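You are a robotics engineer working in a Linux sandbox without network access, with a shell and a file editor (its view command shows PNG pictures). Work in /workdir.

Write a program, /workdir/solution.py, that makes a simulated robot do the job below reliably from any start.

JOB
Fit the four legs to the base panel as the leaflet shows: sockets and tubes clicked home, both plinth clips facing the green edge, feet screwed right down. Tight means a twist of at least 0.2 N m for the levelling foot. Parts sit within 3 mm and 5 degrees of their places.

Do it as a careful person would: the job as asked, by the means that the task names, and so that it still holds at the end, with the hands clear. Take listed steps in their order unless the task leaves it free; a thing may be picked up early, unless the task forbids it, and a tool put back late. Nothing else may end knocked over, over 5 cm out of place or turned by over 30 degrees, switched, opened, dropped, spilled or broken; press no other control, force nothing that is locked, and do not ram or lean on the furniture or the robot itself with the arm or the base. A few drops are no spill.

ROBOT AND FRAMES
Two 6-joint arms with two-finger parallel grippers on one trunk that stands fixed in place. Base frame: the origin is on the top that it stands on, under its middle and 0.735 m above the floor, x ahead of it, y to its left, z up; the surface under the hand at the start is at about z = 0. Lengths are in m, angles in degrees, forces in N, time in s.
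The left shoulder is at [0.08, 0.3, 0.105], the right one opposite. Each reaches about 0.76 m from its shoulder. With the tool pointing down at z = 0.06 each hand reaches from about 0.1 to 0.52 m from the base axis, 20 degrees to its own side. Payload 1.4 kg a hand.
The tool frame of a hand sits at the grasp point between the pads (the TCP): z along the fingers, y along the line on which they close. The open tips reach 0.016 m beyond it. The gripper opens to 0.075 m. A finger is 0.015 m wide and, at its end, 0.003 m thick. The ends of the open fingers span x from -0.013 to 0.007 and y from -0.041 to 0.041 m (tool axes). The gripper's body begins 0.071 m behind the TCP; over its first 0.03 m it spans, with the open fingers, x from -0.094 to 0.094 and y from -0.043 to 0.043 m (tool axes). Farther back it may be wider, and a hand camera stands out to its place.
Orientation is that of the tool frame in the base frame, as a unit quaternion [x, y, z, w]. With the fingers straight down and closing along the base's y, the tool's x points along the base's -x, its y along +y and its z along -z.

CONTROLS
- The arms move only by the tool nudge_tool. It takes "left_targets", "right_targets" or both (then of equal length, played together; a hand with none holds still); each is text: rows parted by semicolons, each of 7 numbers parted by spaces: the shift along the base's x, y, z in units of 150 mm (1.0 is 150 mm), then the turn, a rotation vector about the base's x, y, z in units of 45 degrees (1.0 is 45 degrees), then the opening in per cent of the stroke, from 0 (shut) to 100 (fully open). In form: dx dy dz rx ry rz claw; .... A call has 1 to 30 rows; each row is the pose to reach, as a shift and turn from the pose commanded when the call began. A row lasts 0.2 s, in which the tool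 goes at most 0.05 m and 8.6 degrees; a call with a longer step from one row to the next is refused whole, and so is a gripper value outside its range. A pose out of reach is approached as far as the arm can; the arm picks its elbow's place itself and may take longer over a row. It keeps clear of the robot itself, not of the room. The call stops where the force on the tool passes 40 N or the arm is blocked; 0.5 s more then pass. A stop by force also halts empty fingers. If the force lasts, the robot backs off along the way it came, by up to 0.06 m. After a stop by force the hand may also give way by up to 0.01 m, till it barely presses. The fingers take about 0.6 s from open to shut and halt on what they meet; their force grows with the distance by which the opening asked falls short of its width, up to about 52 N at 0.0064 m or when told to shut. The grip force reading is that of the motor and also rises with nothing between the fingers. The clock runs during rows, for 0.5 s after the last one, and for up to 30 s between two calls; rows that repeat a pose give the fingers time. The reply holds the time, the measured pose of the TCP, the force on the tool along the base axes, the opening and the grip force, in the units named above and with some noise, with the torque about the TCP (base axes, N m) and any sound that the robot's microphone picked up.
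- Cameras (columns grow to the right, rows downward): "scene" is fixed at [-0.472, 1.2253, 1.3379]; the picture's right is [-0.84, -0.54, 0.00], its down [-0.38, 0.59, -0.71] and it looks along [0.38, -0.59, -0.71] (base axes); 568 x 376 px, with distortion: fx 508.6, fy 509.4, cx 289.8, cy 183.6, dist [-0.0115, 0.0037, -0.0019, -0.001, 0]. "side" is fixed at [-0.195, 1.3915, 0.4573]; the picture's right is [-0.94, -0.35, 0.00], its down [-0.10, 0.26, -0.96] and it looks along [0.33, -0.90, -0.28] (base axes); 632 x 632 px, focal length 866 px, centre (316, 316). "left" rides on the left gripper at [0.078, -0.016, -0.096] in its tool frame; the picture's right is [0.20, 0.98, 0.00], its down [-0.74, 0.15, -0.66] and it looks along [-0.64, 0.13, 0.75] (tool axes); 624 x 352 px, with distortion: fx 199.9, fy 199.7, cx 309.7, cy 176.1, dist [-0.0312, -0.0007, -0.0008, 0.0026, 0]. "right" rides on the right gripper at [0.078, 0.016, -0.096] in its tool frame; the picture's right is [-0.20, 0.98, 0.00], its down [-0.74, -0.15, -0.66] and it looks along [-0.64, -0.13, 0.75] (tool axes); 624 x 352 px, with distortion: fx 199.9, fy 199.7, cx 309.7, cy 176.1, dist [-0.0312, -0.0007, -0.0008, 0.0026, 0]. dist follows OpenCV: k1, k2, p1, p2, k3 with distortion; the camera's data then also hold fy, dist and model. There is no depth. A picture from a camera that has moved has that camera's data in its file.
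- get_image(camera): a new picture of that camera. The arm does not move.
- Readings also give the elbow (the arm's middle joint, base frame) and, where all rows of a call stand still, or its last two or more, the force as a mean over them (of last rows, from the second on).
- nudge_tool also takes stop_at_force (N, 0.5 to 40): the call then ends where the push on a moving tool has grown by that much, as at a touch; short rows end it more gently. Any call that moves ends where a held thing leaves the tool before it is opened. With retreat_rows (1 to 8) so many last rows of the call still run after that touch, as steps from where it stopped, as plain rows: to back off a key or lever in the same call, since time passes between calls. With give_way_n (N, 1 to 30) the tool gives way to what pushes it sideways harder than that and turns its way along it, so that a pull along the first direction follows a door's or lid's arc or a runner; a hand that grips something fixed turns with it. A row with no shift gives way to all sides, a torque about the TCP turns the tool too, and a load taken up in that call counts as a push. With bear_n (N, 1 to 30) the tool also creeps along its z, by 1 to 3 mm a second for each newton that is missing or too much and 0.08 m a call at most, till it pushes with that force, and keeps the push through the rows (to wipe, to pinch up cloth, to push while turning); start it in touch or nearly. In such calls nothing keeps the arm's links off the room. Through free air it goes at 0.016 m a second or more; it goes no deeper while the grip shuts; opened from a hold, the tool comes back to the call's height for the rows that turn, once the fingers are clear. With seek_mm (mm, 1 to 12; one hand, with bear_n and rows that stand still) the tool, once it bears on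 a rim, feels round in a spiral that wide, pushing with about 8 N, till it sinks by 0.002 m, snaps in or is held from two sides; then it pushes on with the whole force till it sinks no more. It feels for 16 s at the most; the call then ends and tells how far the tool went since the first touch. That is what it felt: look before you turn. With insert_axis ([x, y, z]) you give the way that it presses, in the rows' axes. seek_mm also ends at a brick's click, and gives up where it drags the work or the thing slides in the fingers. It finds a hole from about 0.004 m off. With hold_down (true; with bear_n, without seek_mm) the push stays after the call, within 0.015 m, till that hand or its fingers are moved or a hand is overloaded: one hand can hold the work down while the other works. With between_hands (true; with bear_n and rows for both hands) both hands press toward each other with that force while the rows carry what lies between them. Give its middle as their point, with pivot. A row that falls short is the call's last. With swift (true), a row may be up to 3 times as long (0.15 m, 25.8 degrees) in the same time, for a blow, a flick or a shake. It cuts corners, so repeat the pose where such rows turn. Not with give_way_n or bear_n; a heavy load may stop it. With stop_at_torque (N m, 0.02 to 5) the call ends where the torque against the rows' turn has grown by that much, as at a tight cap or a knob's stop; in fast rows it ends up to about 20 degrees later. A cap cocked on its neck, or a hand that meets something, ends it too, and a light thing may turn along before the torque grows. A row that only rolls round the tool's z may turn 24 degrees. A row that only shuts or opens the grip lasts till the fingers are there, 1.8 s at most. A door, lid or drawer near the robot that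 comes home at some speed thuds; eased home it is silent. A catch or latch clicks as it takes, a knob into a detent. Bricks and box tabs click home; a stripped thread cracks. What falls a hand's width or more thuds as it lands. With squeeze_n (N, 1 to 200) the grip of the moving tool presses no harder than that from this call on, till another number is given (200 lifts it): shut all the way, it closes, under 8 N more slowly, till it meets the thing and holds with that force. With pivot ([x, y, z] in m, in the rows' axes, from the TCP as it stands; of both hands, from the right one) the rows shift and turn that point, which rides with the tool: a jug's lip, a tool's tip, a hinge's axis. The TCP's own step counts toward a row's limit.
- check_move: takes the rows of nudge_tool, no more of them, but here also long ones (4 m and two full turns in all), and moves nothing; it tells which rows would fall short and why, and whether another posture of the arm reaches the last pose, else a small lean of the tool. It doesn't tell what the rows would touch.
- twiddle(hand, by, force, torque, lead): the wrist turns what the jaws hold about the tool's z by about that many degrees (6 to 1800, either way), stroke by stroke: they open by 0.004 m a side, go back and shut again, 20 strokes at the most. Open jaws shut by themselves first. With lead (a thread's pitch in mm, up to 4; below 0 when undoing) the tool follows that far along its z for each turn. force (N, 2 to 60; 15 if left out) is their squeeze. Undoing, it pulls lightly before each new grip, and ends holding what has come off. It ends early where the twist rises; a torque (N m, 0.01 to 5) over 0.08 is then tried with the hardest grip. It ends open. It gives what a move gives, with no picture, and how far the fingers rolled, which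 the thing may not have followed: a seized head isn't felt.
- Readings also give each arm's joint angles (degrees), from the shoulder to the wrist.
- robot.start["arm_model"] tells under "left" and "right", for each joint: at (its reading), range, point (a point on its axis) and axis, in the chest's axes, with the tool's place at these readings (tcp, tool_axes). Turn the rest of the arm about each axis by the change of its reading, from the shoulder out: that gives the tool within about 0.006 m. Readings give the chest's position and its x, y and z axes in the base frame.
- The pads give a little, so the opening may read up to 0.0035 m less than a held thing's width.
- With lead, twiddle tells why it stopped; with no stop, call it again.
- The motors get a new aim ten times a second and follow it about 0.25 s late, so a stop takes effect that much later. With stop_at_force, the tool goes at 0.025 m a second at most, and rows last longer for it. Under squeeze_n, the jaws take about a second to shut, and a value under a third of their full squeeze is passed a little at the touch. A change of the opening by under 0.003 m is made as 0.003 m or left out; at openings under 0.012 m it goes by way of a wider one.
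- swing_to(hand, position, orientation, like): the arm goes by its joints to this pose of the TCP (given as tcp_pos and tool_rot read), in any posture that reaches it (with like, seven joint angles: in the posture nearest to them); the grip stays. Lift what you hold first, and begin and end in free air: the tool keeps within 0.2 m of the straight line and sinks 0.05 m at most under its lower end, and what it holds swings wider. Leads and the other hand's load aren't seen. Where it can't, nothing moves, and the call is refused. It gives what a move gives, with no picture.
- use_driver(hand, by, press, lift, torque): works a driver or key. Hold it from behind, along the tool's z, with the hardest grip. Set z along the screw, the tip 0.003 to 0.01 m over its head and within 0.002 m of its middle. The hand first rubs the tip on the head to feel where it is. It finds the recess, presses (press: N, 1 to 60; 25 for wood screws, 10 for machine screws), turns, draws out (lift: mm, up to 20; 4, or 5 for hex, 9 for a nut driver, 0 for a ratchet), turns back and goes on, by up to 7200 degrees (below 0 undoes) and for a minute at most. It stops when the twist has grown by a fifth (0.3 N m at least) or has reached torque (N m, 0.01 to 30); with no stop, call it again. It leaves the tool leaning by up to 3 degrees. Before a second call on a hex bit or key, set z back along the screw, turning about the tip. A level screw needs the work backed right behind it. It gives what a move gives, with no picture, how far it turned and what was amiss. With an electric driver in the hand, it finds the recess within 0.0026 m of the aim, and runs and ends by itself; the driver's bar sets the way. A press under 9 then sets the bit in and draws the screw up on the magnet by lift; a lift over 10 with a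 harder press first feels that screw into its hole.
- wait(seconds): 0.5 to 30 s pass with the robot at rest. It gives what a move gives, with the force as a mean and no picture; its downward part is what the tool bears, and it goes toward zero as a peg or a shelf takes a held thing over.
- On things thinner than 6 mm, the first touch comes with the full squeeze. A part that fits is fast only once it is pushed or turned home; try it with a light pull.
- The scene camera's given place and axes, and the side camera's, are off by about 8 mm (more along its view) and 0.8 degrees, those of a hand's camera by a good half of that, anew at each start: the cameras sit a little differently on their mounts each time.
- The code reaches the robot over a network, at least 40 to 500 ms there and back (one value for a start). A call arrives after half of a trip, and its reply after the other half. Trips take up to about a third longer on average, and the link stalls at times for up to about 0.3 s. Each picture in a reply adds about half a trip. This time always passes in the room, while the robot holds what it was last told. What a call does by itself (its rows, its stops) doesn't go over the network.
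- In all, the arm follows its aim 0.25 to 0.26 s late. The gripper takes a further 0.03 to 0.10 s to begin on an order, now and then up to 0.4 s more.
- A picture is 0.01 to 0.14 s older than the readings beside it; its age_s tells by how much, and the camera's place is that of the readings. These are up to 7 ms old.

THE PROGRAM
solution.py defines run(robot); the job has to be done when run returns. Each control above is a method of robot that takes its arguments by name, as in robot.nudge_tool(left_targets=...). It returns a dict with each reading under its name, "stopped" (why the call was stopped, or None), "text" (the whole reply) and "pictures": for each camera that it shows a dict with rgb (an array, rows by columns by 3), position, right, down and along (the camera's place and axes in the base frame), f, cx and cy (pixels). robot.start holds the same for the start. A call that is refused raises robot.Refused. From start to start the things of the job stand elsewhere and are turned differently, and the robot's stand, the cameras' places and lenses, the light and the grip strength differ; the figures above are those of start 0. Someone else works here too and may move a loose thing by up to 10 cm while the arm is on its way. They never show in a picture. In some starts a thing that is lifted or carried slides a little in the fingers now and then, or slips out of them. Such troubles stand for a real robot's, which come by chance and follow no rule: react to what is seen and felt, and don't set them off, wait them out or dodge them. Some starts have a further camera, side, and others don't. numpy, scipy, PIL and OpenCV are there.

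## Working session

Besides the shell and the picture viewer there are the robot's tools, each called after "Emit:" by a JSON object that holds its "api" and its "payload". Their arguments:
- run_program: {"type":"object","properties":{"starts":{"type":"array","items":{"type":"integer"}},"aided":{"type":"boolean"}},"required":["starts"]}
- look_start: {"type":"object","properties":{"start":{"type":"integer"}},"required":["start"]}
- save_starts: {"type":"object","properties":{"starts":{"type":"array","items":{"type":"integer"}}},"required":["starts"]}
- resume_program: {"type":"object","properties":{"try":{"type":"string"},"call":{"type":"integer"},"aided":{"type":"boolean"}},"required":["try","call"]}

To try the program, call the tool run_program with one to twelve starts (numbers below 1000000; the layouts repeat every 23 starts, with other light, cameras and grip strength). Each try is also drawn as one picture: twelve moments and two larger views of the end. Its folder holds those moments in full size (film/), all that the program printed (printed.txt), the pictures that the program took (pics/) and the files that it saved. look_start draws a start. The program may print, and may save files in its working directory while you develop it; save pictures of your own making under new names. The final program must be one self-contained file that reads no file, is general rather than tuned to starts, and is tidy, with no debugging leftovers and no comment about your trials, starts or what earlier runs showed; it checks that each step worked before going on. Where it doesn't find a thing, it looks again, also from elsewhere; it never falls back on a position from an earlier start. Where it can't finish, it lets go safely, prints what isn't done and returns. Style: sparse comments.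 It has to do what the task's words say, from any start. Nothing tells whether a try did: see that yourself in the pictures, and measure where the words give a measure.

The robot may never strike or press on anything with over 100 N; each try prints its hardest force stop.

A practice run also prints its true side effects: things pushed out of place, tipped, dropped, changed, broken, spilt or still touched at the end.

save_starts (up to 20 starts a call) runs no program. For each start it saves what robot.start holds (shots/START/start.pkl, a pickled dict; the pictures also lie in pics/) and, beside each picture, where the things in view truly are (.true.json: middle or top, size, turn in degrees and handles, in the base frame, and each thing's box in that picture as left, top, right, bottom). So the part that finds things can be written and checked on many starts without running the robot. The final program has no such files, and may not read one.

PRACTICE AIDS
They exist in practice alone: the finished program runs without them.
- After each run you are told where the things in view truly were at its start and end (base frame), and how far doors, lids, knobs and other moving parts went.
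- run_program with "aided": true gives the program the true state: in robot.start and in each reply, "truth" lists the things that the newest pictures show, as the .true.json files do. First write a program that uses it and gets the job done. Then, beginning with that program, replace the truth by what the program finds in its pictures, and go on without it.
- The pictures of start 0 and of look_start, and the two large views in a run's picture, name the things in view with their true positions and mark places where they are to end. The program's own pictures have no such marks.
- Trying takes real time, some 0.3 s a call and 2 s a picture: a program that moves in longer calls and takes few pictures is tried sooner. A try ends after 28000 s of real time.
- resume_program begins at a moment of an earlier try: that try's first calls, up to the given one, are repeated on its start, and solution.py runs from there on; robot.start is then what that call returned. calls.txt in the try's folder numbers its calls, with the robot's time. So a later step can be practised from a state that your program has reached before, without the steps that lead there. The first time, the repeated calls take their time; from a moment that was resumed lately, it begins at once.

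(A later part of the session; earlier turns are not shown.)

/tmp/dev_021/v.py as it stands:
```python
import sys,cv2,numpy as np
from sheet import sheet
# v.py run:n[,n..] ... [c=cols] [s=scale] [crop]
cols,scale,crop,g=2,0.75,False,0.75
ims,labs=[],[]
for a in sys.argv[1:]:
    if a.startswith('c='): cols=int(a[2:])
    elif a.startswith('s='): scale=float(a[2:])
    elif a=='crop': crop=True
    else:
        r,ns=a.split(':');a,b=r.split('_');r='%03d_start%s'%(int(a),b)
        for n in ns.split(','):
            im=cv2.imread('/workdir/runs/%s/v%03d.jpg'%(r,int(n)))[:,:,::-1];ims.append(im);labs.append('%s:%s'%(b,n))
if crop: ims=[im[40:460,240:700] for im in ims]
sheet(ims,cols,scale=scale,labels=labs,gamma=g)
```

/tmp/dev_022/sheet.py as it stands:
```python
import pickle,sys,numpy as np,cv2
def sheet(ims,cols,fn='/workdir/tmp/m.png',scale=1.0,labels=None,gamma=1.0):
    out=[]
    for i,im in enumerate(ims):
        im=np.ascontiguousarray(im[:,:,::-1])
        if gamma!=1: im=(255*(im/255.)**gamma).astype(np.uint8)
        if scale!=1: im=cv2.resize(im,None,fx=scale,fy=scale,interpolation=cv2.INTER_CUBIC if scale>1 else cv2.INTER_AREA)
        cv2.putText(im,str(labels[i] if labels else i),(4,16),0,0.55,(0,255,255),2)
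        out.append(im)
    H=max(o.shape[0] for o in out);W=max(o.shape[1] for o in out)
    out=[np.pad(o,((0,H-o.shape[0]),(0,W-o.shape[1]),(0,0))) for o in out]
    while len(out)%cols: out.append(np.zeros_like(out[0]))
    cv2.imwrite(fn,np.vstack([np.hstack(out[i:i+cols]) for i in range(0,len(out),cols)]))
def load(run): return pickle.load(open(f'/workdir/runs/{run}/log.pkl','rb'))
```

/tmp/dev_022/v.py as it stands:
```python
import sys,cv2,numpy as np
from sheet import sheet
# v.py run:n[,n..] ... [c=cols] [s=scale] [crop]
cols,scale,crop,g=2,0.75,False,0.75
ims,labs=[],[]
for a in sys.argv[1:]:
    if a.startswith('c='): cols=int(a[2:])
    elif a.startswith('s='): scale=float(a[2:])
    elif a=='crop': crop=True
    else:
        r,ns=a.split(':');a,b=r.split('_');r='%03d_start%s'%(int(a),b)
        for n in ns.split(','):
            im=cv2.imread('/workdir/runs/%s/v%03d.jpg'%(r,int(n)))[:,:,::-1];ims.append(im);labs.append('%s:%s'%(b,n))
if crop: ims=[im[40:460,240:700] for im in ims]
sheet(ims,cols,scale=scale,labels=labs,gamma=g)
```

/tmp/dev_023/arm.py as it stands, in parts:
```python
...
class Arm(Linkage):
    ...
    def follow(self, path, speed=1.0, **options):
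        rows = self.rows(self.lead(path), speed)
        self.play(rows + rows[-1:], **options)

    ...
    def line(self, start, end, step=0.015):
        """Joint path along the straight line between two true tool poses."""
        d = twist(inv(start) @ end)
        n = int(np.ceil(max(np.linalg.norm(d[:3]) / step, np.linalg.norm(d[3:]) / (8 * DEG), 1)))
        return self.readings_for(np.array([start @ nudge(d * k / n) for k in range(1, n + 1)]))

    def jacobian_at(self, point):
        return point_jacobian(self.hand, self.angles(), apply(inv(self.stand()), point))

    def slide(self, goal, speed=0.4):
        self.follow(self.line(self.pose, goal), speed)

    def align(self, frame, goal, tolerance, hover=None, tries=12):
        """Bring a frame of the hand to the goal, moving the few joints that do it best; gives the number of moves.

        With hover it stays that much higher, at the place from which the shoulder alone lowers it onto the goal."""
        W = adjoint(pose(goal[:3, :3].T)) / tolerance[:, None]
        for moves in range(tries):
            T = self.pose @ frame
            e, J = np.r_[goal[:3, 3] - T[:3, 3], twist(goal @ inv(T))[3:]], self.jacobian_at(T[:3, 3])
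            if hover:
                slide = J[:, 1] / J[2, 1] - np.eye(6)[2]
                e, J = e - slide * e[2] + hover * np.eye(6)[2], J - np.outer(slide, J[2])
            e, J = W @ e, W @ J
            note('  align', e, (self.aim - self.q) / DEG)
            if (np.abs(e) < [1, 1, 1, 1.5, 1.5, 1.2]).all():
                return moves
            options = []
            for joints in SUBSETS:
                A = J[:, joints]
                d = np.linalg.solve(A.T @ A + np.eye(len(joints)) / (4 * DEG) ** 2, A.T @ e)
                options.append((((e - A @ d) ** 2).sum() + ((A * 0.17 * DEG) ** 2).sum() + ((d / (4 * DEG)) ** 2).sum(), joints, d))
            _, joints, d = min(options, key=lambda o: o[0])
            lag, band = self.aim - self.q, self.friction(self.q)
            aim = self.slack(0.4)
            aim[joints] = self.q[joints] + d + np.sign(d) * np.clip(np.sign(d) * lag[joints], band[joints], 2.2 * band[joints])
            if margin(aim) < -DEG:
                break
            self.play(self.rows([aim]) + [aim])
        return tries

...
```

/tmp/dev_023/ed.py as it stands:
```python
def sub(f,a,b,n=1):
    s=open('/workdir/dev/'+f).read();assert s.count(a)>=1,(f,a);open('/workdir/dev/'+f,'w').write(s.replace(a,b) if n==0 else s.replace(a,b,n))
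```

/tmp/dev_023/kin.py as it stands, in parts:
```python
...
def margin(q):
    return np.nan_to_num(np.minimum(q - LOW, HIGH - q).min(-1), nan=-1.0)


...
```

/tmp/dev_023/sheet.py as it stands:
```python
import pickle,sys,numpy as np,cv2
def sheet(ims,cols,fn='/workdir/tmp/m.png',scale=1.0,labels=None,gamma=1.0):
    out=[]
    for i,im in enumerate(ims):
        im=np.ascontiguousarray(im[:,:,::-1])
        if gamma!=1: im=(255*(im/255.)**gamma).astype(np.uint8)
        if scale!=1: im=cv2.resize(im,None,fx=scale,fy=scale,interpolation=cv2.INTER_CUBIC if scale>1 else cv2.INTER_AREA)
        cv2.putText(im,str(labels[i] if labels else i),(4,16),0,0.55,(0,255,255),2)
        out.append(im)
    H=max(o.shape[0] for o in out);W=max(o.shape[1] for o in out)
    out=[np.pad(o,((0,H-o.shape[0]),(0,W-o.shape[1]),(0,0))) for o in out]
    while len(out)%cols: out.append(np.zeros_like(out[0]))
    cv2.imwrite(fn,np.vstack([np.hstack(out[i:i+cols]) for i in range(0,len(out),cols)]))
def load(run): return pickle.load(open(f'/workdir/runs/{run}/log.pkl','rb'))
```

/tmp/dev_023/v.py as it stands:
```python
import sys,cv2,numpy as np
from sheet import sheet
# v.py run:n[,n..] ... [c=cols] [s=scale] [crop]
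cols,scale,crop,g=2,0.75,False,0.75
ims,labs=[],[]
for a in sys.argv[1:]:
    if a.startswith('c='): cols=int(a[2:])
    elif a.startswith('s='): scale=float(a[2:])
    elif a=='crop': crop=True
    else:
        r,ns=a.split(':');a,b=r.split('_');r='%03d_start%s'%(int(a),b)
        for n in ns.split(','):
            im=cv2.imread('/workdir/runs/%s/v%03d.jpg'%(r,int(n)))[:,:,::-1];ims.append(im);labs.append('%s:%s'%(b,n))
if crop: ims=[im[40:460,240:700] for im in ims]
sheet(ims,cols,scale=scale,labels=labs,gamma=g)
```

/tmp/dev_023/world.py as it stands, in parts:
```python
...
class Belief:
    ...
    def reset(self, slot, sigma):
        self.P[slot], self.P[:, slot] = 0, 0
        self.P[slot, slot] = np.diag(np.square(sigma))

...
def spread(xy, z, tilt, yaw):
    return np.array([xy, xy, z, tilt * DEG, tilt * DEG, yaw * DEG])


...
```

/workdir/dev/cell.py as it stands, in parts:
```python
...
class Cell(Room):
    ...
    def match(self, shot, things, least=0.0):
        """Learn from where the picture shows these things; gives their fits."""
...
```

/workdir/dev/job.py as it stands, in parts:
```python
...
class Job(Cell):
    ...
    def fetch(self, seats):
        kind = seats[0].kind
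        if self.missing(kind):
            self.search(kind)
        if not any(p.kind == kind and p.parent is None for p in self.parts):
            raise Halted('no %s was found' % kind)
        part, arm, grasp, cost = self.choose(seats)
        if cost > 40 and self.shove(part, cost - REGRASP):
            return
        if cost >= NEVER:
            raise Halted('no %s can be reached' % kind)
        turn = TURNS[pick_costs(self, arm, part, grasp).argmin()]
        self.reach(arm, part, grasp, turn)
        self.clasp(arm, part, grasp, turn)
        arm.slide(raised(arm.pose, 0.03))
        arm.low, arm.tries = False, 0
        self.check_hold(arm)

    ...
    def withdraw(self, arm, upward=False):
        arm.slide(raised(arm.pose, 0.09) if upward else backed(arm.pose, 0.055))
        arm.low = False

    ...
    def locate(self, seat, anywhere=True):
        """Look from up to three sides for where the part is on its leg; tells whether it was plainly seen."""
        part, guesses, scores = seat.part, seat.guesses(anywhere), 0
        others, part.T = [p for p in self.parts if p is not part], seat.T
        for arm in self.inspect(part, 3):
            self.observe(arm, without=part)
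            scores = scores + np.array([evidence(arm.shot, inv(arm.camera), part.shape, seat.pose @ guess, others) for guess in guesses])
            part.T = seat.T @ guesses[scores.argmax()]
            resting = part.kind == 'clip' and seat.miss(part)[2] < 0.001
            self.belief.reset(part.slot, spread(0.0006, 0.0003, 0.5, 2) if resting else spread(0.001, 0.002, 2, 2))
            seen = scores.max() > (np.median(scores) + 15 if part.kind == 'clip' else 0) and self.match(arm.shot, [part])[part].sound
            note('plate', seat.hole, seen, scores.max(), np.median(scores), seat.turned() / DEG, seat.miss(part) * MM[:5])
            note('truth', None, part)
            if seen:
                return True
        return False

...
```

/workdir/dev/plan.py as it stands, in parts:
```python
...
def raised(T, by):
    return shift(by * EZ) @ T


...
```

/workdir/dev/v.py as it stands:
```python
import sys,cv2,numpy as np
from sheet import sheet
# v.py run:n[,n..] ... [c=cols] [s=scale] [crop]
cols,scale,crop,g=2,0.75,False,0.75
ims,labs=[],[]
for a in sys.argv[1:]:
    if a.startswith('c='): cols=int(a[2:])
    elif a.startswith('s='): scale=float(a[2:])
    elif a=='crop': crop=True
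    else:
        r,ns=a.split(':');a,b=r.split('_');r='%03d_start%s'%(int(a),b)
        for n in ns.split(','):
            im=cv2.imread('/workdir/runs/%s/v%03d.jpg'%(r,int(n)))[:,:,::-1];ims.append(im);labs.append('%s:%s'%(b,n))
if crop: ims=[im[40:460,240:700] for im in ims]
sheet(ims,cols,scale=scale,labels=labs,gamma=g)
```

```bash
cd /workdir/dev; python3 v.py 23_13:378,380 c=2 s=0.9; grep -E "DROP" ../runs/023_start13/notes.txt | cut -c1-150; awk '$1>2030 && $1<2085' ../runs/023_start13/notes.txt | cut -c1-150 | head -50
```

```text
135 #79 DROP socket low [0.456 -0.025 0.045] [0.008 0.003 1.0] -> [([0.458, -0.021, 0.038], -46.0, 8)]
327 #223 DROP socket low [0.276 0.147 0.031] [0.007 -0.003 1.0] -> [([0.275, 0.149, 0.034], -162.0, 2)]
625 #423 DROP tube  [0.272 0.148 0.124] [0.02 -0.013 1.0] -> [([0.276, 0.159, 0.104], -133.0, 20)]
833 #600 DROP clip  [0.274 -0.022 0.157] [0.011 0.008 1.0] -> [([0.097, -0.079, 0.009], -173.0, 180)]
1046 #743 DROP clip low [0.276 0.148 0.111] [0.005 -0.005 1.0] -> [([0.268, 0.148, 0.059], -82.0, 1)]
1239 #866 DROP foot  [0.346 -0.077 0.182] [-0.084 -0.05 0.995] -> [([0.479, -0.111, 0.021], 56.0, 180)]
1347 #936 DROP foot  [0.274 0.147 0.175] [0.005 -0.003 1.0] -> [([0.411, 0.193, 0.039], -80.0, 180)]
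1631 #1127 DROP foot low [0.454 -0.023 0.154] [0.008 0.006 1.0] -> [([0.454, -0.02, 0.134], -11.0, 0)]
2037 #1361 fits v370 p64/1.00/0.6 t25/1.00/2.2 f57/0.95/0.2
2037 #1361 in hand 0.0568 [1.4 -0.2 -0.7 0.2 -0.2 -0.6] True
2040 #1364 fits v371 p54/1.00/1.3 t23/1.00/1.7 f57/0.96/0.3
2040 #1364 in hand 0.0568 [1.4 -0.1 -0.7 0.3 -0.4 -0.8] True
2040 #1364   align [2.5 3.4 -5.9 -0.9 -0.2 -0.0] [-0.18 0.337 0.862 -0.264 -0.559 0.125]
2041 #1365   align [6.1 1.1 -5.5 -0.6 -0.6 0.2] [-0.3 2.9 1.0 0.1 -1.6 1.0]
2042 #1366   align [6.1 1.3 -5.2 -0.6 -0.8 0.2] [-0.2 3.8 1.6 0.2 -2.8 0.9]
2043 #1367   align [6.1 1.4 -5.2 -0.8 -1.3 0.2] [-0.4 3.8 2.0 0.3 -3.2 0.2]
2044 #1368   align [6.3 0.6 -5.2 -0.9 -1.7 0.3] [-0.4 3.8 2.4 0.3 -3.3 0.5]
2045 #1369   align [6.6 0.6 -5.2 -1.0 -2.2 0.4] [-0.4 3.7 2.4 0.2 -3.4 0.6]
2046 #1370   align [7.0 0.5 -5.3 -1.0 -2.6 0.5] [-0.3 3.8 2.3 0.3 -3.5 0.8]
2047 #1371   align [7.4 0.2 -5.3 -1.1 -3.2 0.5] [-0.4 3.7 2.3 0.3 -3.7 0.8]
2048 #1372   align [8.3 0.2 -5.4 -1.2 -3.4 0.7] [-0.3 3.4 1.5 0.1 -3.6 0.5]
2049 #1373   align [8.4 0.2 -5.4 -1.3 -3.8 0.7] [-0.3 3.7 1.9 0.3 -3.9 0.7]
2051 #1374   align [9.3 -0.4 -5.5 -1.3 -4.1 0.9] [-0.2 3.5 1.1 0.5 -3.8 0.4]
2052 #1375   align [6.7 1.4 -5.2 -0.4 -1.9 0.7] [-0.5 1.2 1.0 0.0 -4.2 -0.6]
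2054 #1378 fits v372 p38/1.00/0.9 f57/0.86/0.7
2054 #1378 in hand 0.0568 [1.6 -0.1 -0.8 0.4 -0.7 -0.9] True
2054 #1378   align [7.6 0.9 -5.3 -0.6 -1.9 0.7] [-0.3 2.3 1.5 0.2 -3.0 -0.7]
2055 #1379   align [8.9 0.5 -5.1 -0.7 -2.1 0.7] [-0.2 3.3 2.2 0.2 -3.3 -0.2]
2056 #1380   align [9.3 0.2 -5.0 -0.9 -2.4 0.7] [-0.2 3.6 2.6 0.2 -3.6 -0.2]
2057 #1381   align [9.5 0.3 -5.1 -1.1 -2.7 0.7] [-0.3 3.5 2.6 0.2 -3.8 -0.2]
2058 #1382   align [10.1 -0.4 -5.1 -1.2 -3.1 0.7] [-0.3 3.6 2.3 0.4 -4.0 0.5]
2059 #1383   align [10.2 -0.7 -5.2 -1.2 -3.4 0.7] [-0.3 3.6 2.3 0.5 -4.2 0.5]
2060 #1384   align [10.3 -0.5 -5.2 -1.3 -3.6 0.8] [-0.2 3.5 2.5 0.3 -4.0 0.1]
2061 #1385   align [10.1 -0.5 -5.3 -1.1 -3.7 0.8] [-0.2 3.9 0.4 1.2 -3.8 0.6]
2062 #1386   align [10.7 -0.1 -5.3 -1.3 -3.8 0.8] [-0.1 3.6 0.8 1.4 -3.8 0.2]
2063 #1387   align [10.9 -0.9 -5.2 -1.6 -3.7 0.9] [-0.1 3.3 1.4 0.9 -3.8 0.8]
2064 #1388   align [10.8 -0.5 -5.2 -1.4 -3.8 0.9] [-0.2 3.5 2.0 0.4 -4.0 0.7]
2066 #1389   align [11.4 -0.9 -5.2 -1.5 -4.0 0.9] [-0.2 3.4 2.5 0.3 -4.2 0.2]
2068 #1392 fits v373 p14/0.86/1.0! f57/0.93/0.6
2068 #1392 in hand 0.0568 [1.7 -0.1 -0.8 0.3 -1.1 -0.7] True
2068 #1392   align [11.4 -0.9 -5.1 -1.7 -4.0 1.0] [-0.2 3.4 2.5 0.3 -4.4 0.2]
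2069 #1393   align [11.4 -1.1 -5.2 -1.6 -4.0 1.0] [-0.1 3.5 2.5 0.3 -4.1 0.6]
2070 #1394   align [11.9 -1.3 -5.1 -1.7 -4.3 1.0] [-0.2 3.4 2.4 0.3 -4.4 0.2]
2071 #1395   align [11.9 -1.3 -5.2 -1.5 -4.4 1.1] [-0.1 3.5 2.4 0.3 -4.3 0.4]
2072 #1396   align [12.4 -1.5 -5.2 -1.6 -4.5 1.1] [-0.1 3.4 2.5 0.3 -4.4 0.2]
2073 #1397   align [12.8 -1.5 -5.2 -1.7 -4.5 1.1] [-0.1 3.6 0.5 1.2 -4.4 0.2]
2074 #1398   align [12.5 -1.2 -5.2 -1.7 -4.5 1.1] [-0.1 3.3 1.5 0.3 -4.4 0.2]
2075 #1399   align [12.8 -1.4 -5.2 -1.8 -4.8 1.1] [-0.2 3.4 1.9 0.5 -4.7 0.2]
2076 #1400   align [10.5 0.2 -5.0 -1.3 -3.2 0.9] [-0.5 1.3 0.5 1.1 -5.0 -0.9]
2077 #1401   align [10.1 1.1 -4.9 -1.3 -3.2 0.9] [-0.2 1.9 1.6 0.4 -3.7 -0.1]
2078 #1402   align [10.4 1.0 -4.7 -1.1 -3.4 0.9] [-0.1 2.7 2.2 0.6 -3.8 0.6]
2079 #1403   align [13.6 -1.1 -4.7 -1.4 -4.0 0.9] [-0.4 3.2 2.3 0.6 -4.6 0.2]
2080 #1404 hover [-6.4 4.1 49.2 6.4 -2.4]
2084 #1406 sunk [-9.2 5.2 51.2 8.1 -4.3] [-4.7 -2.0 6.0]
```

View /workdir/tmp/m.png

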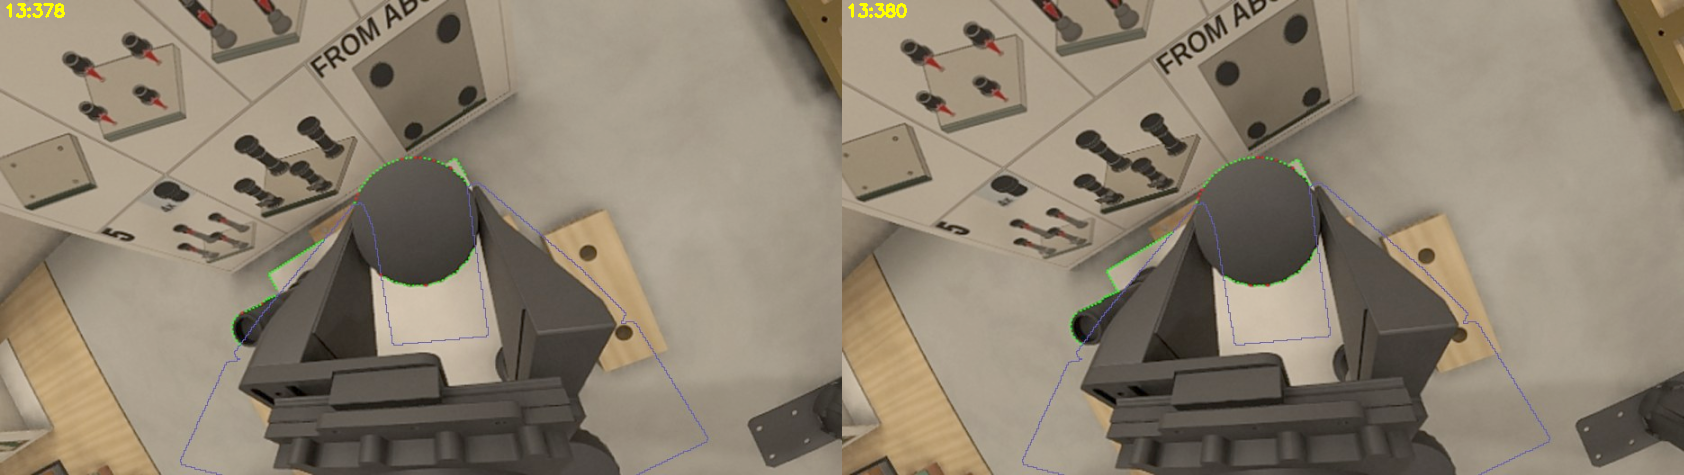

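```bash
cd /workdir/dev; awk '$1>1615 && $1<1740' ../runs/023_start13/notes.txt | grep -v -E "align|travel"| cut -c1-170 | head -40; echo; grep -n -A12 "DROP foot low" ../runs/023_start17/notes.txt | grep -v -E "align|travel" | cut -c1-170 | head -40
```

```text
1616 #1116 fits v272 p15/1.00/1.4! f96/0.98/1.2
1616 #1116 in hand 0.0561 [-0.1 0.1 -1.0 0.2 0.0 -0.5] True
1616 #1116 deliver 2 0.1262
1622 #1120 fits v273 p57/1.00/0.6 t46/0.87/0.8 s17/1.00/0.6 f49/0.80/4.3 f68/0.91/0.7
1622 #1120 in hand 0.0561 [-0.162 0.139 -0.942 0.149 0.106 -0.704] True
1626 #1124 fits v274 p62/1.00/0.7 t39/0.92/0.4 s26/1.00/0.4 f53/0.79/2.1 f69/0.86/0.9
1626 #1124 in hand 0.0561 [-0.2 0.1 -1.0 0.3 -0.2 -0.6] True
1626 #1124 hover [0.5 0.2 31.9 -0.4 -0.3]
1631 #1127 DROP foot low [0.454 -0.023 0.154] [0.008 0.006 1.0] -> [([0.454, -0.02, 0.134], -11.0, 0)]
1633 #1128 TROUBLE dropped on purpose
1635 #1130 TROUBLE the right arm cannot reach there
1637 #1132 deliver 2 0.1282
1639 #1133 said ['stopped in row 2 (right hand): the held thing left the tool; the commanded pose is now the measured one']
1639 #1133 TROUBLE the right arm stopped in row 2 (right hand): the held thing left the tool; the commanded pose is now the measured one
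1644 #1138 TROUBLE the right arm cannot reach there
1650 #1143 fits v275 p96/1.00/0.7 f28/0.57/2.0! s34/0.91/1.4 f40/0.88/1.6 t22/0.09/3.7!
1650 #1143 plate 2 False -10.28 -35.09 5.184e-18 [-0.0 0.0 11.5 -0.0 0.0]
1650 #1143 truth [0.455 -0.023 0.134] ([0.453, -0.019, 0.134], -10.0, 1)
1654 #1147 fits v276 p41/1.00/0.9 t12/1.00/5.1! t37/1.00/0.7
1654 #1147 plate 2 False -9.645 -54.27 -3.272e-18 [0.0 -0.0 11.5 -0.0 0.0]
1654 #1147 truth [0.454 -0.023 0.134] ([0.453, -0.019, 0.134], -10.0, 1)
1670 #1152 fits v277 t15/0.93/1.9!
1670 #1152 plate 2 False -22.66 -84.96 -3.272e-18 [0.0 0.0 11.0 -0.0 0.0]
1670 #1152 truth [0.454 -0.023 0.133] ([0.453, -0.019, 0.134], -10.0, 1)
1670 #1152 left False [0.0 0.0 11.0 -0.0 0.0] -3.272e-18
1670 #1152 truth [0.454 -0.023 0.133] ([0.453, -0.019, 0.134], -10.0, 1)
1676 #1156 fits v278 p102/0.97/1.3
1688 #1161 fits v279 p67/1.00/0.7
1693 #1165 fits v280 p87/1.00/1.0
1693 #1165 fits v281
1693 #1165 fits v282
1693 #1165 fits v283
1705 #1170 fits v284 p130/1.00/0.7
1708 #1173 fits v285 p125/1.00/1.1
1712 #1177 fits v286 p131/1.00/1.5
1722 #1182 fits v287 p80/1.00/1.3
1726 #1186 fits v288 p81/1.00/1.4
1731 #1190 fits v289 p75/1.00/0.5
1736 #1194 fits v290 p29/1.00/0.9!
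1736 #1194 found socket 0.9662 [0.454 0.148 0.046] [0.0 0.0 1.0]

1671:2584 #1827 DROP foot low [0.277 0.151 0.138] [0.009 -0.009 1.0] -> [([0.274, 0.15, 0.134], -135.0, 0)]
1672-2586 #1828 TROUBLE dropped on purpose
1673-2590 #1831 deliver 1 0.03638
1675-2592 #1834 fits v465 p80/1.00/0.6 f23/0.26/1.3! t38/1.00/3.8 c78/0.62/4.1 s19/1.00/0.9 f56/0.36/1.9!
1676-2592 #1834 fits v466 f59/0.98/1.4
1677-2592 #1834 in hand 0.0569 [0.8 0.0 5.1 0.2 -0.1 1.1] True
1678-2595 #1838 fits v467 p85/1.00/0.4 f24/0.50/0.6! t28/0.96/2.9 c86/0.58/4.0! s25/1.00/1.1 f69/0.99/0.7
1679-2595 #1838 in hand 0.0569 [0.9 -0.0 5.2 0.0 -0.1 0.7] True
1683-2598 #1842 fits v468 p84/0.99/0.7 f20/0.30/0.5! t28/0.89/2.1 c86/0.57/3.6! s23/1.00/1.4 f70/0.99/0.5
--
1717:2656 #1882 DROP foot low [0.459 -0.018 0.154] [-0.003 0.008 1.0] -> [([0.455, -0.02, 0.134], 36.0, 0)]
1718-2658 #1883 TROUBLE dropped on purpose
1719-2660 #1885 TROUBLE the right arm cannot reach there
1720-2663 #1887 deliver 2 0.09668
1722-2664 #1888 said ['stopped in row 2 (right hand): the held thing left the tool; the commanded pose is now the measured one']
1723-2664 #1888 TROUBLE the right arm stopped in row 2 (right hand): the held thing left the tool; the commanded pose is now the measured one
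1724-2669 #1893 TROUBLE the right arm cannot reach there
1726-2676 #1899 fits v476 p70/1.00/2.5 f40/0.85/2.1 t20/0.00/0.1!
1727-2676 #1899 plate 2 False -24.83 -43.9 -6.825e-17 [-0.0 0.0 12.5 -0.0 -0.0]
1728-2676 #1899 truth [0.459 -0.018 0.135] ([0.454, -0.024, 0.135], 8.0, 2)
```

```bash
cd /workdir/dev; python3 v.py 23_13:275,276,277 23_17:476 c=2 s=0.9; awk '$1>2670 && $1<2720' ../runs/023_start17/notes.txt | grep -v -E "align|travel"| cut -c1-170 | head -12
```

```text
2676 #1899 fits v476 p70/1.00/2.5 f40/0.85/2.1 t20/0.00/0.1!
2676 #1899 plate 2 False -24.83 -43.9 -6.825e-17 [-0.0 0.0 12.5 -0.0 -0.0]
2676 #1899 truth [0.459 -0.018 0.135] ([0.454, -0.024, 0.135], 8.0, 2)
2682 #1903 fits v477 p54/1.00/1.7 t26/0.58/3.9! s26/0.96/1.6
2682 #1903 plate 2 False -46.63 -81.45 -9.772e-18 [-0.0 0.0 12.0 0.0 -0.0]
2682 #1903 truth [0.458 -0.018 0.134] ([0.454, -0.024, 0.135], 8.0, 2)
2696 #1908 fits v478 f104/0.53/1.5! t12/0.83/0.7!
2696 #1908 plate 2 False -61.39 -118.9 -9.772e-18 [-0.0 0.0 12.5 0.0 -0.0]
2696 #1908 truth [0.458 -0.018 0.135] ([0.454, -0.024, 0.135], 8.0, 2)
2696 #1908 left False [-0.0 0.0 12.5 0.0 -0.0] -9.772e-18
2696 #1908 truth [0.458 -0.018 0.135] ([0.454, -0.024, 0.135], 8.0, 2)
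2702 #1912 fits v479 p139/1.00/1.0
```

View /workdir/tmp/m.png

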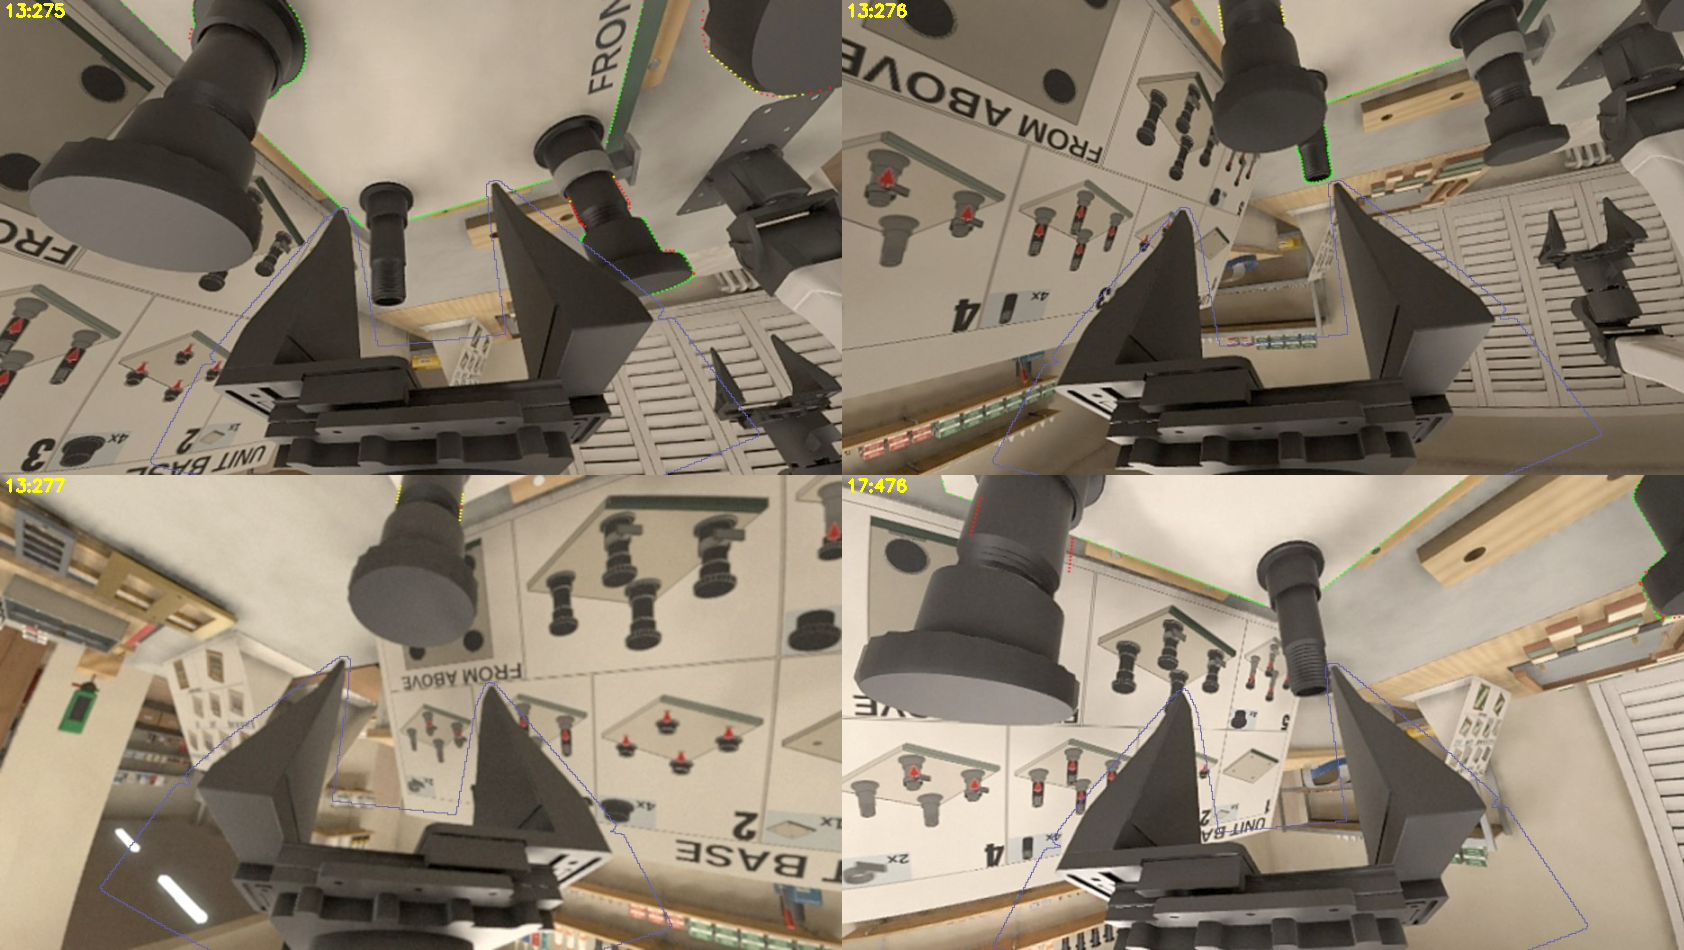

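```bash
cd /workdir/dev; python3 - <<'E'
from ed import sub
sub('job.py',"""            self.belief.reset(part.slot, spread(0.0006, 0.0003, 0.5, 2) if resting else spread(0.001, 0.002, 2, 2))
            seen = scores.max() > (np.median(scores) + 15 if part.kind == 'clip' else 0) and self.match(arm.shot, [part])[part].sound
""","""            self.belief.reset(part.slot, spread(0.0006, 0.0003, 0.5, 2) if resting else spread(0.0025, 0.003, 3, 2))
            if part.kind == 'clip':
                seen = scores.max() > np.median(scores) + 15 and self.match(arm.shot, [part])[part].sound
            else:
                seen = self.match(arm.shot, [part], 0.75)[part].sound
""")
sub('arm.py',"""    def align(self, frame""","""    def lift(self, goal):
        \"\"\"Slide up to the goal or, where that is out of reach, rise as high with the shoulder alone.\"\"\"
        path, T = self.line(self.pose, goal), self.pose
        if margin(path).min() < 0:
            path = [self.q + (goal[2, 3] - T[2, 3]) / self.jacobian_at(T[:3, 3])[2, 1] * np.eye(6)[1]]
        self.follow(path, 0.4)

    def align(self, frame""")
sub('job.py',"arm.slide(raised(arm.pose, 0.03))","arm.lift(raised(arm.pose, 0.03))",0)
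sub('job.py',"arm.slide(raised(arm.pose, 0.09) if upward","arm.lift(raised(arm.pose, 0.09) if upward")
E
grep -v -E "align|travel|fits|in hand|choose" ../runs/023_start21/notes.txt | grep -E "DROP|TROUBLE|push|left|deliver|said|truth|plate|clip" | grep -v reach | cut -c1-190 | head -150
```

```text
93 #61 found clip 0.759 [0.38 0.616 0.009] [0.0 0.0 1.0]
93 #61 found clip 0.735 [0.654 -0.19 0.009] [0.0 0.0 1.0]
125 #77 deliver 2 0.3288
148 #94 DROP socket low [0.455 0.08 0.045] [0.003 0.007 1.0] -> [([0.456, 0.08, 0.038], -161.0, 2)]
150 #95 TROUBLE dropped on purpose
153 #98 deliver 2 0.3231
376 #314 push 3 [0.9 0.3 2.9 -0.5 -0.5] [1.0 -1.4 6.7] 0.0411
377 #315 push 12 [1.6 0.5 1.0 -0.6 -0.6] [0.2 -0.8 13.9] 0.0411
379 #316 push 17 [2.4 0.7 -2.3 -0.7 -0.6] [0.7 -0.3 16.8] 0.0411
380 #317 said ['heard: snap']
380 #317 push 22 [3.1 0.5 -4.0 -0.9 -0.5] [0.6 0.1 21.5] 0.0411
388 #323 left True [0.083 -0.112 0.064 0.326 0.38] -149.4
388 #323 truth [0.454 0.081 0.028] ([0.454, 0.08, 0.029], -153.0, 3)
405 #337 deliver 3 0.01942
421 #352 push 3 [0.1 0.6 4.8 0.0 0.2] [1.0 0.1 7.3] 0.0417
423 #353 push 12 [0.8 -0.1 2.9 -0.0 0.2] [1.0 -0.3 14.2] 0.0417
424 #354 push 17 [1.1 -0.2 2.5 -0.1 0.3] [-0.8 0.2 15.8] 0.0417
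426 #355 push 22 [1.2 -0.3 -0.8 -0.1 0.3] [0.2 -0.2 21.1] 0.0417
427 #356 said ['heard: snap']
427 #356 push 27 [2.0 0.0 -3.6 -0.4 0.3] [-1.1 0.8 25.3] 0.0417
434 #361 left True [-0.083 0.004 -0.001 -0.129 0.215] 169.1
434 #361 truth [0.454 0.25 0.028] ([0.455, 0.25, 0.028], -107.0, 1)
459 #377 deliver 0 0.0005787
475 #393 DROP socket low [0.274 0.082 0.047] [-0.006 -0.004 1.0] -> [([0.275, 0.08, 0.038], -60.0, 1)]
477 #394 TROUBLE dropped on purpose
481 #397 deliver 0 0.00171
498 #413 push 3 [0.3 0.7 3.4 0.3 -0.3] [-0.6 -0.2 4.2] 0.0417
500 #414 push 12 [0.9 0.8 2.1 0.3 -0.5] [0.4 0.1 12.8] 0.0417
501 #415 push 17 [1.0 0.9 0.7 0.2 -0.5] [0.1 0.7 17.2] 0.0417
502 #416 said ['heard: snap']
502 #416 push 22 [0.8 0.8 -3.6 0.2 -0.7] [0.3 0.5 20.6] 0.0417
509 #421 left True [-0.052 0.142 -0.203 0.199 -0.193] -119
509 #421 truth [0.274 0.081 0.028] ([0.275, 0.08, 0.028], -72.0, 0)
532 #436 deliver 1 0.6047
553 #454 DROP socket low [0.277 0.25 0.046] [-0.01 0.005 1.0] -> [([0.271, 0.251, 0.038], 134.0, 8)]
555 #455 TROUBLE dropped on purpose
558 #458 deliver 1 0.3608
583 #482 push 3 [-0.5 -0.4 3.6 -0.2 -0.1] [1.9 -0.4 8.3] 0.0405
585 #483 push 12 [-0.8 -0.3 2.7 -0.2 -0.2] [0.8 0.0 13.0] 0.0405
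586 #484 push 17 [-1.1 0.1 1.3 -0.1 -0.3] [0.8 -0.1 17.6] 0.0405
587 #485 said ['heard: snap']
587 #485 push 22 [-1.7 0.8 -2.6 0.2 -0.5] [-0.9 -0.7 19.4] 0.0405
593 #490 left True [-0.183 -0.085 0.009 0.047 -0.272] 160.7
593 #490 truth [0.274 0.251 0.028] ([0.275, 0.25, 0.028], 140.0, 0)
617 #506 deliver 2 3.983
653 #537 push 3 [0.9 -0.1 1.1 -0.1 -0.1] [1.8 -0.2 5.0] 0.033
655 #538 push 12 [0.9 0.9 -1.5 -0.3 -0.3] [1.2 0.1 12.3] 0.033
657 #539 push 17 [1.5 1.4 -3.0 -0.4 -0.4] [0.4 -0.6 16.3] 0.033
658 #540 push 19.25 [1.9 2.4 -5.4 -0.5 -0.6] [0.4 -0.2 18.1] 0.033
666 #546 left True [0.2 -0.3 -1.0 -0.1 0.1] -69.95
666 #546 truth [0.453 0.081 0.075] ([0.455, 0.08, 0.078], -70.0, 0)
690 #558 push 3 [0.3 0.9 -1.3 0.0 0.3] [1.7 -1.5 5.8] 0.0297
692 #559 push 12 [1.5 1.3 -3.1 -0.2 0.2] [1.3 -1.0 13.1] 0.0297
693 #560 push 17 [2.8 0.5 -4.0 -0.5 0.3] [-0.3 -0.2 14.6] 0.0297
695 #561 push 22 [3.9 0.2 -5.0 -0.7 0.4] [-0.5 -0.1 20.8] 0.0297
696 #562 said ['heard: snap']
696 #562 push 27 [6.4 -1.3 -8.3 -1.2 0.7] [-0.5 -1.2 24.9] 0.0297
703 #567 left True [-0.378 -0.055 -0.121 0.465 0.215] -150
703 #567 truth [0.454 0.081 0.076] ([0.455, 0.08, 0.077], -71.0, 0)
721 #580 deliver 3 2.139
746 #601 push 3 [-0.391 -0.362 0.936 -0.091 0.49] [0.5 -1.4 4.7] 0.033
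748 #602 push 12 [0.2 0.5 -1.3 -0.2 0.1] [0.7 -0.9 13.0] 0.033
750 #603 push 17 [1.2 0.9 -2.5 -0.4 0.0] [0.0 -0.2 16.2] 0.033
752 #604 push 22 [3.9 0.0 -4.8 -1.0 0.1] [0.0 -0.2 21.4] 0.033
753 #605 said ['heard: snap']
753 #605 push 27 [5.2 -0.2 -7.6 -1.3 0.1] [1.0 -1.1 24.9] 0.033
762 #611 left True [-0.281 0.196 -0.06 -0.016 -0.149] -119.9
762 #611 truth [0.454 0.251 0.076] ([0.454, 0.25, 0.077], -123.0, 0)
785 #625 DROP tube low [0.153 -0.154 0.047] [0.967 -0.255 0.0] -> [([0.157, -0.15, 0.017], 75.0, 90)]
789 #626 TROUBLE dropped on purpose
826 #655 deliver 0 3.086
866 #690 push 3 [0.4 0.4 1.9 -0.4 -0.3] [-0.1 0.4 2.2] 0.0324
868 #691 push 12 [0.501 -0.046 -0.578 -0.488 -0.308] [-0.7 0.5 12.9] 0.0324
870 #692 push 17 [1.9 0.8 -2.4 -0.6 -0.7] [0.0 0.4 16.1] 0.0324
872 #693 push 22 [2.5 2.8 -5.4 -0.8 -1.2] [0.2 0.2 19.9] 0.0324
873 #694 push 22.27 [3.0 2.7 -5.8 -0.9 -1.3] [0.2 -0.2 20.5] 0.0324
882 #700 left True [-0.2 -0.0 -1.2 -0.3 0.1] -170.2
882 #700 truth [0.274 0.082 0.075] ([0.275, 0.08, 0.078], 176.0, 0)
918 #713 push 3 [-0.078 0.484 -0.71 0.194 0.107] [-0.2 -0.4 3.1] 0.0306
920 #714 push 12 [0.1 -0.2 -1.4 0.2 0.3] [0.2 -0.7 10.4] 0.0306
921 #715 push 17 [-0.0 -0.8 -1.9 0.1 0.4] [0.1 -0.8 15.9] 0.0306
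923 #716 push 22 [0.6 -1.6 -2.8 0.1 0.5] [0.0 -0.6 21.2] 0.0306
924 #717 push 27 [2.2 -3.3 -5.8 -0.4 0.9] [-0.6 -0.4 23.8] 0.0306
926 #718 said ['heard: snap']
926 #718 push 32 [3.4 -3.9 -8.7 -0.8 1.2] [0.2 -0.5 26.9] 0.0306
932 #723 left True [-0.284 0.279 -0.163 0.723 -0.041] 160.3
932 #723 truth [0.274 0.081 0.076] ([0.275, 0.08, 0.077], 176.0, 0)
952 #736 deliver 1 1000
958 #739 DROP tube  [0.364 0.166 0.096] [0.02 1.0 -0.022] -> [([0.384, 0.225, 0.035], -15.0, 90)]
959 #740 TROUBLE dropped on purpose
999 #768 deliver 1 3.879
1026 #788 push 3 [-0.0 -0.2 1.5 0.0 -0.1] [0.0 -0.4 4.0] 0.033
1028 #789 push 12 [0.35 -0.385 -0.786 -0.167 0.234] [0.4 0.5 11.2] 0.033
1030 #790 push 17 [0.7 -0.4 -1.5 -0.3 0.4] [-0.0 1.8 15.8] 0.033
1031 #791 said ['heard: snap']
1031 #791 push 22 [1.2 -1.0 -3.3 -0.3 0.8] [-0.3 2.5 19.2] 0.033
1039 #797 left True [-0.304 0.372 0.035 0.279 -0.39] -60.16
1039 #797 truth [0.274 0.252 0.076] ([0.275, 0.25, 0.077], 142.0, 0)
1070 #817 deliver 0 0.3681
1074 #818 said ['heard: thud']
1077 #820 DROP clip  [0.308 0.047 0.281] [-0.043 -0.242 0.969] -> [([0.338, 0.07, 0.027], -69.0, 0)]
1079 #821 TROUBLE dropped on purpose
1137 #861 found clip 0.7828 [0.343 0.074 0.027] [0.0 0.0 1.0]
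1168 #879 deliver 0 0.8455
1197 #906 clip [-1.2 -0.6 17.7 -0.2 -0.2] 0.8532 [2.0 -1.5 0.6]
1200 #909 clip [-1.4 -0.6 4.1 0.1 -0.4] 0.4517 [0.5 -0.2 1.2]
1207 #914 left True [-0.8 -0.3 -1.7 1.0 0.2] 0.2502
1207 #914 truth [0.274 0.081 0.058] ([0.268, 0.08, 0.059], -90.0, 0)
1225 #928 deliver 1 0.07958
1256 #956 clip [-0.9 -0.9 18.5 -0.2 -0.3] 0.408 [1.4 -0.4 0.8]
1258 #959 clip [-1.0 -1.0 3.9 0.2 -0.3] 0.3681 [0.48 -0.07 0.89]
1263 #963 left True [-0.6 -0.5 -1.4 1.0 -0.1] 0.1644
1263 #963 truth [0.275 0.252 0.058] ([0.267, 0.25, 0.059], -90.0, 0)
1280 #976 deliver 0 1.316
1286 #977 said ['heard: thud']
1289 #979 DROP foot  [0.264 0.089 0.21] [-0.102 0.031 0.994] -> []
1290 #980 TROUBLE dropped on purpose
1294 #983 TROUBLE the left arm fell short
1302 #990 plate 0 False -23.85 -32.06 2.345e-17 [-0.0 -0.0 27.0 -0.0 0.0]
1302 #990 truth [0.274 0.081 0.149] ([0.079, 0.083, 0.033], 118.0, 155)
1308 #993 plate 0 False -46.58 -56.79 -3.391e-18 [0.0 -0.0 27.0 -0.0 0.0]
1308 #993 truth [0.274 0.081 0.149] ([0.079, 0.083, 0.033], 118.0, 155)
1314 #997 plate 0 False -83.31 -91.71 4.46e-18 [-0.0 0.0 23.5 0.0 -0.0]
1314 #997 truth [0.274 0.081 0.146] ([0.079, 0.083, 0.033], 118.0, 155)
1314 #997 left False [-0.0 0.0 23.5 0.0 -0.0] 4.46e-18
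1314 #997 truth [0.274 0.081 0.146] ([0.079, 0.083, 0.033], 118.0, 155)
1387 #1048 deliver 0 0.1095
1416 #1068 left True [-0.8 -0.1 10.1 0.0 -0.0] -168.9
1416 #1068 truth [0.275 0.081 0.132] ([0.079, 0.083, 0.033], 118.0, 155)
1442 #1082 deliver 1 0.1968
1474 #1107 left True [-0.3 0.2 10.8 -0.4 0.6] 121.2
1474 #1107 truth [0.274 0.251 0.133] ([0.079, 0.083, 0.033], 118.0, 155)
1484 #1109 said ['the left forearm leant on something, up to 14 N']
1485 #1110 said ['the left forearm leant on something, up to 13 N']
1487 #1112 said ['the left forearm leant on something, up to 26 N', 'heard: pop']
1488 #1113 said ['the left forearm leant on something, up to 21 N']
1489 #1114 said ['the left forearm leant on something, up to 21 N']
1490 #1115 said ['the left forearm leant on something, up to 21 N']
1491 #1116 said ['the left forearm leant on something, up to 20 N']
1492 #1117 said ['the left forearm leant on something, up to 20 N']
1493 #1118 said ['the left forearm leant on something, up to 20 N']
1494 #1119 said ['the left forearm leant on something, up to 20 N']
1495 #1120 said ['the left forearm leant on something, up to 20 N']
1496 #1121 said ['the left forearm leant on something, up to 20 N']
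1497 #1122 said ['the left forearm leant on something, up to 20 N']
1498 #1123 said ['the left forearm leant on something, up to 19 N']
1500 #1124 said ['the left forearm leant on something, up to 20 N']
1501 #1125 said ['the left forearm leant on something, up to 20 N']
1502 #1127 said ['the left forearm leant on something, up to 20 N']
1503 #1128 said ['the left forearm leant on something, up to 20 N']
```

```bash
cd /workdir/dev; awk '$1>1473 && $1<1530' ../runs/023_start21/notes.txt | grep -v -E "fits" | cut -c1-170 | head -50; grep -l "leant" ../runs/0[12]*/notes.txt; grep -h "leant" ../runs/0[12]*/notes.txt | sed -E 's/.*said //; s/[0-9]+ N/X/' | sort | uniq -c; grep -c "pop" ../runs/02[0-3]*/notes.txt | grep -v ":0"
```

```text
1474 #1107 left True [-0.3 0.2 10.8 -0.4 0.6] 121.2
1474 #1107 truth [0.274 0.251 0.133] ([0.079, 0.083, 0.033], 118.0, 155)
1474 #1107 checkpoint 
1474 #1107 choose [[0.2 12.4] [0.2 12.4]]
1474 #1107 reach left foot [0.059 0.063 0.021] tilt 135
1478 #1108 travel left [-44.7 -5.6 138.0 59.2 46.1 -72.9] 3
1484 #1109 said ['the left forearm leant on something, up to 14 N']
1485 #1110 said ['the left forearm leant on something, up to 13 N']
1487 #1112 said ['the left forearm leant on something, up to 26 N', 'heard: pop']
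1487 #1112   align [-12.6 31.2 25.1 -5.0 0.9 -5.1] [-0.2 5.1 5.1 11.9 0.9 -0.9]
1488 #1113 said ['the left forearm leant on something, up to 21 N']
1488 #1113   align [-14.7 25.4 23.2 -5.3 0.4 -5.0] [0.1 3.3 5.5 12.7 0.8 -1.3]
1489 #1114 said ['the left forearm leant on something, up to 21 N']
1489 #1114   align [-14.3 24.2 21.1 -5.6 0.2 -4.5] [0.3 4.1 5.0 13.0 0.1 -0.8]
1490 #1115 said ['the left forearm leant on something, up to 21 N']
1490 #1115   align [-13.9 22.5 20.3 -5.8 0.2 -4.2] [0.6 3.9 4.8 12.4 0.1 -0.6]
1491 #1116 said ['the left forearm leant on something, up to 20 N']
1491 #1116   align [-13.6 21.4 19.7 -5.9 0.1 -4.0] [0.9 3.7 4.7 11.8 0.2 -0.5]
1492 #1117 said ['the left forearm leant on something, up to 20 N']
1492 #1117   align [-13.2 21.6 19.4 -6.0 0.1 -3.9] [0.8 3.3 4.7 12.0 0.1 -0.8]
1493 #1118 said ['the left forearm leant on something, up to 20 N']
1493 #1118   align [-13.9 21.4 19.4 -6.1 -0.1 -4.0] [1.0 3.6 4.7 12.0 0.9 -0.8]
1494 #1119 said ['the left forearm leant on something, up to 20 N']
1494 #1119   align [-13.6 21.6 19.4 -6.2 -0.1 -4.0] [1.0 3.1 4.8 12.2 0.2 -0.9]
1495 #1120 said ['the left forearm leant on something, up to 20 N']
1495 #1120   align [-13.5 21.5 19.4 -6.2 -0.1 -3.9] [1.0 3.0 5.0 11.9 0.3 -1.2]
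1496 #1121 said ['the left forearm leant on something, up to 20 N']
1496 #1121   align [-13.9 21.1 19.5 -6.3 -0.2 -3.9] [1.2 3.6 4.8 11.8 1.1 -0.0]
1497 #1122 said ['the left forearm leant on something, up to 20 N']
1497 #1122   align [-13.9 21.2 19.6 -6.4 -0.2 -3.9] [1.0 3.3 4.7 12.4 0.1 -0.6]
1498 #1123 said ['the left forearm leant on something, up to 19 N']
1498 #1123   align [-13.8 20.6 19.4 -6.4 -0.2 -3.8] [1.0 3.3 4.6 12.0 0.1 -0.7]
1500 #1124 said ['the left forearm leant on something, up to 20 N']
1501 #1125 said ['the left forearm leant on something, up to 20 N']
1501 #1126   align [-10.5 15.8 15.0 -4.9 -0.2 -3.0] [0.9 3.3 4.6 11.9 0.1 -0.3]
1502 #1127 said ['the left forearm leant on something, up to 20 N']
1502 #1127   align [-10.6 16.0 14.6 -5.1 -0.3 -3.1] [1.1 3.3 4.8 11.9 0.9 -0.6]
1503 #1128 said ['the left forearm leant on something, up to 20 N']
1503 #1128   align [-10.8 15.6 15.0 -5.3 -0.5 -3.2] [1.0 3.3 4.7 11.7 1.0 -0.9]
1504 #1129 said ['the left forearm leant on something, up to 20 N']
1504 #1129   align [-10.7 15.4 15.7 -5.6 -0.7 -3.1] [0.8 3.5 4.3 12.3 0.8 -0.6]
1505 #1130 said ['the left forearm leant on something, up to 20 N']
1505 #1130   align [-10.2 14.9 15.3 -5.8 -0.7 -3.0] [0.8 3.2 4.3 12.1 0.2 -0.3]
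1506 #1131 said ['the left forearm leant on something, up to 19 N']
1506 #1131   align [-9.9 15.1 15.4 -6.0 -0.9 -3.1] [0.8 3.1 4.1 12.9 0.8 -0.5]
1507 #1132 said ['the left forearm leant on something, up to 19 N']
1507 #1132   align [-9.9 14.2 14.9 -6.1 -0.9 -2.9] [0.2 3.0 4.1 11.9 0.3 -0.3]
1508 #1133 said ['the left forearm leant on something, up to 18 N']
1508 #1133   align [-10.2 14.1 15.0 -6.1 -1.0 -2.9] [0.7 3.1 4.3 11.7 0.9 -0.7]
1509 #1134 said ['the left forearm leant on something, up to 19 N']
../runs/023_start21/notes.txt
      1 ['the left forearm leant on something, up to X', 'hardest press of base, trunk or arm so far: 31 N', 'stopped in row 2 (left hand): the arm was blocked (forearm on something outside); the commanded pose is now the measured one']
      8 ['the left forearm leant on something, up to X', 'hardest press of base, trunk or arm so far: 31 N']
      1 ['the left forearm leant on something, up to X', 'heard: pop']
      1 ['the left forearm leant on something, up to X', 'heard: snap']
    101 ['the left forearm leant on something, up to X']
../runs/022_start1/notes.txt:1
../runs/023_start1/notes.txt:1
../runs/023_start21/notes.txt:1
```

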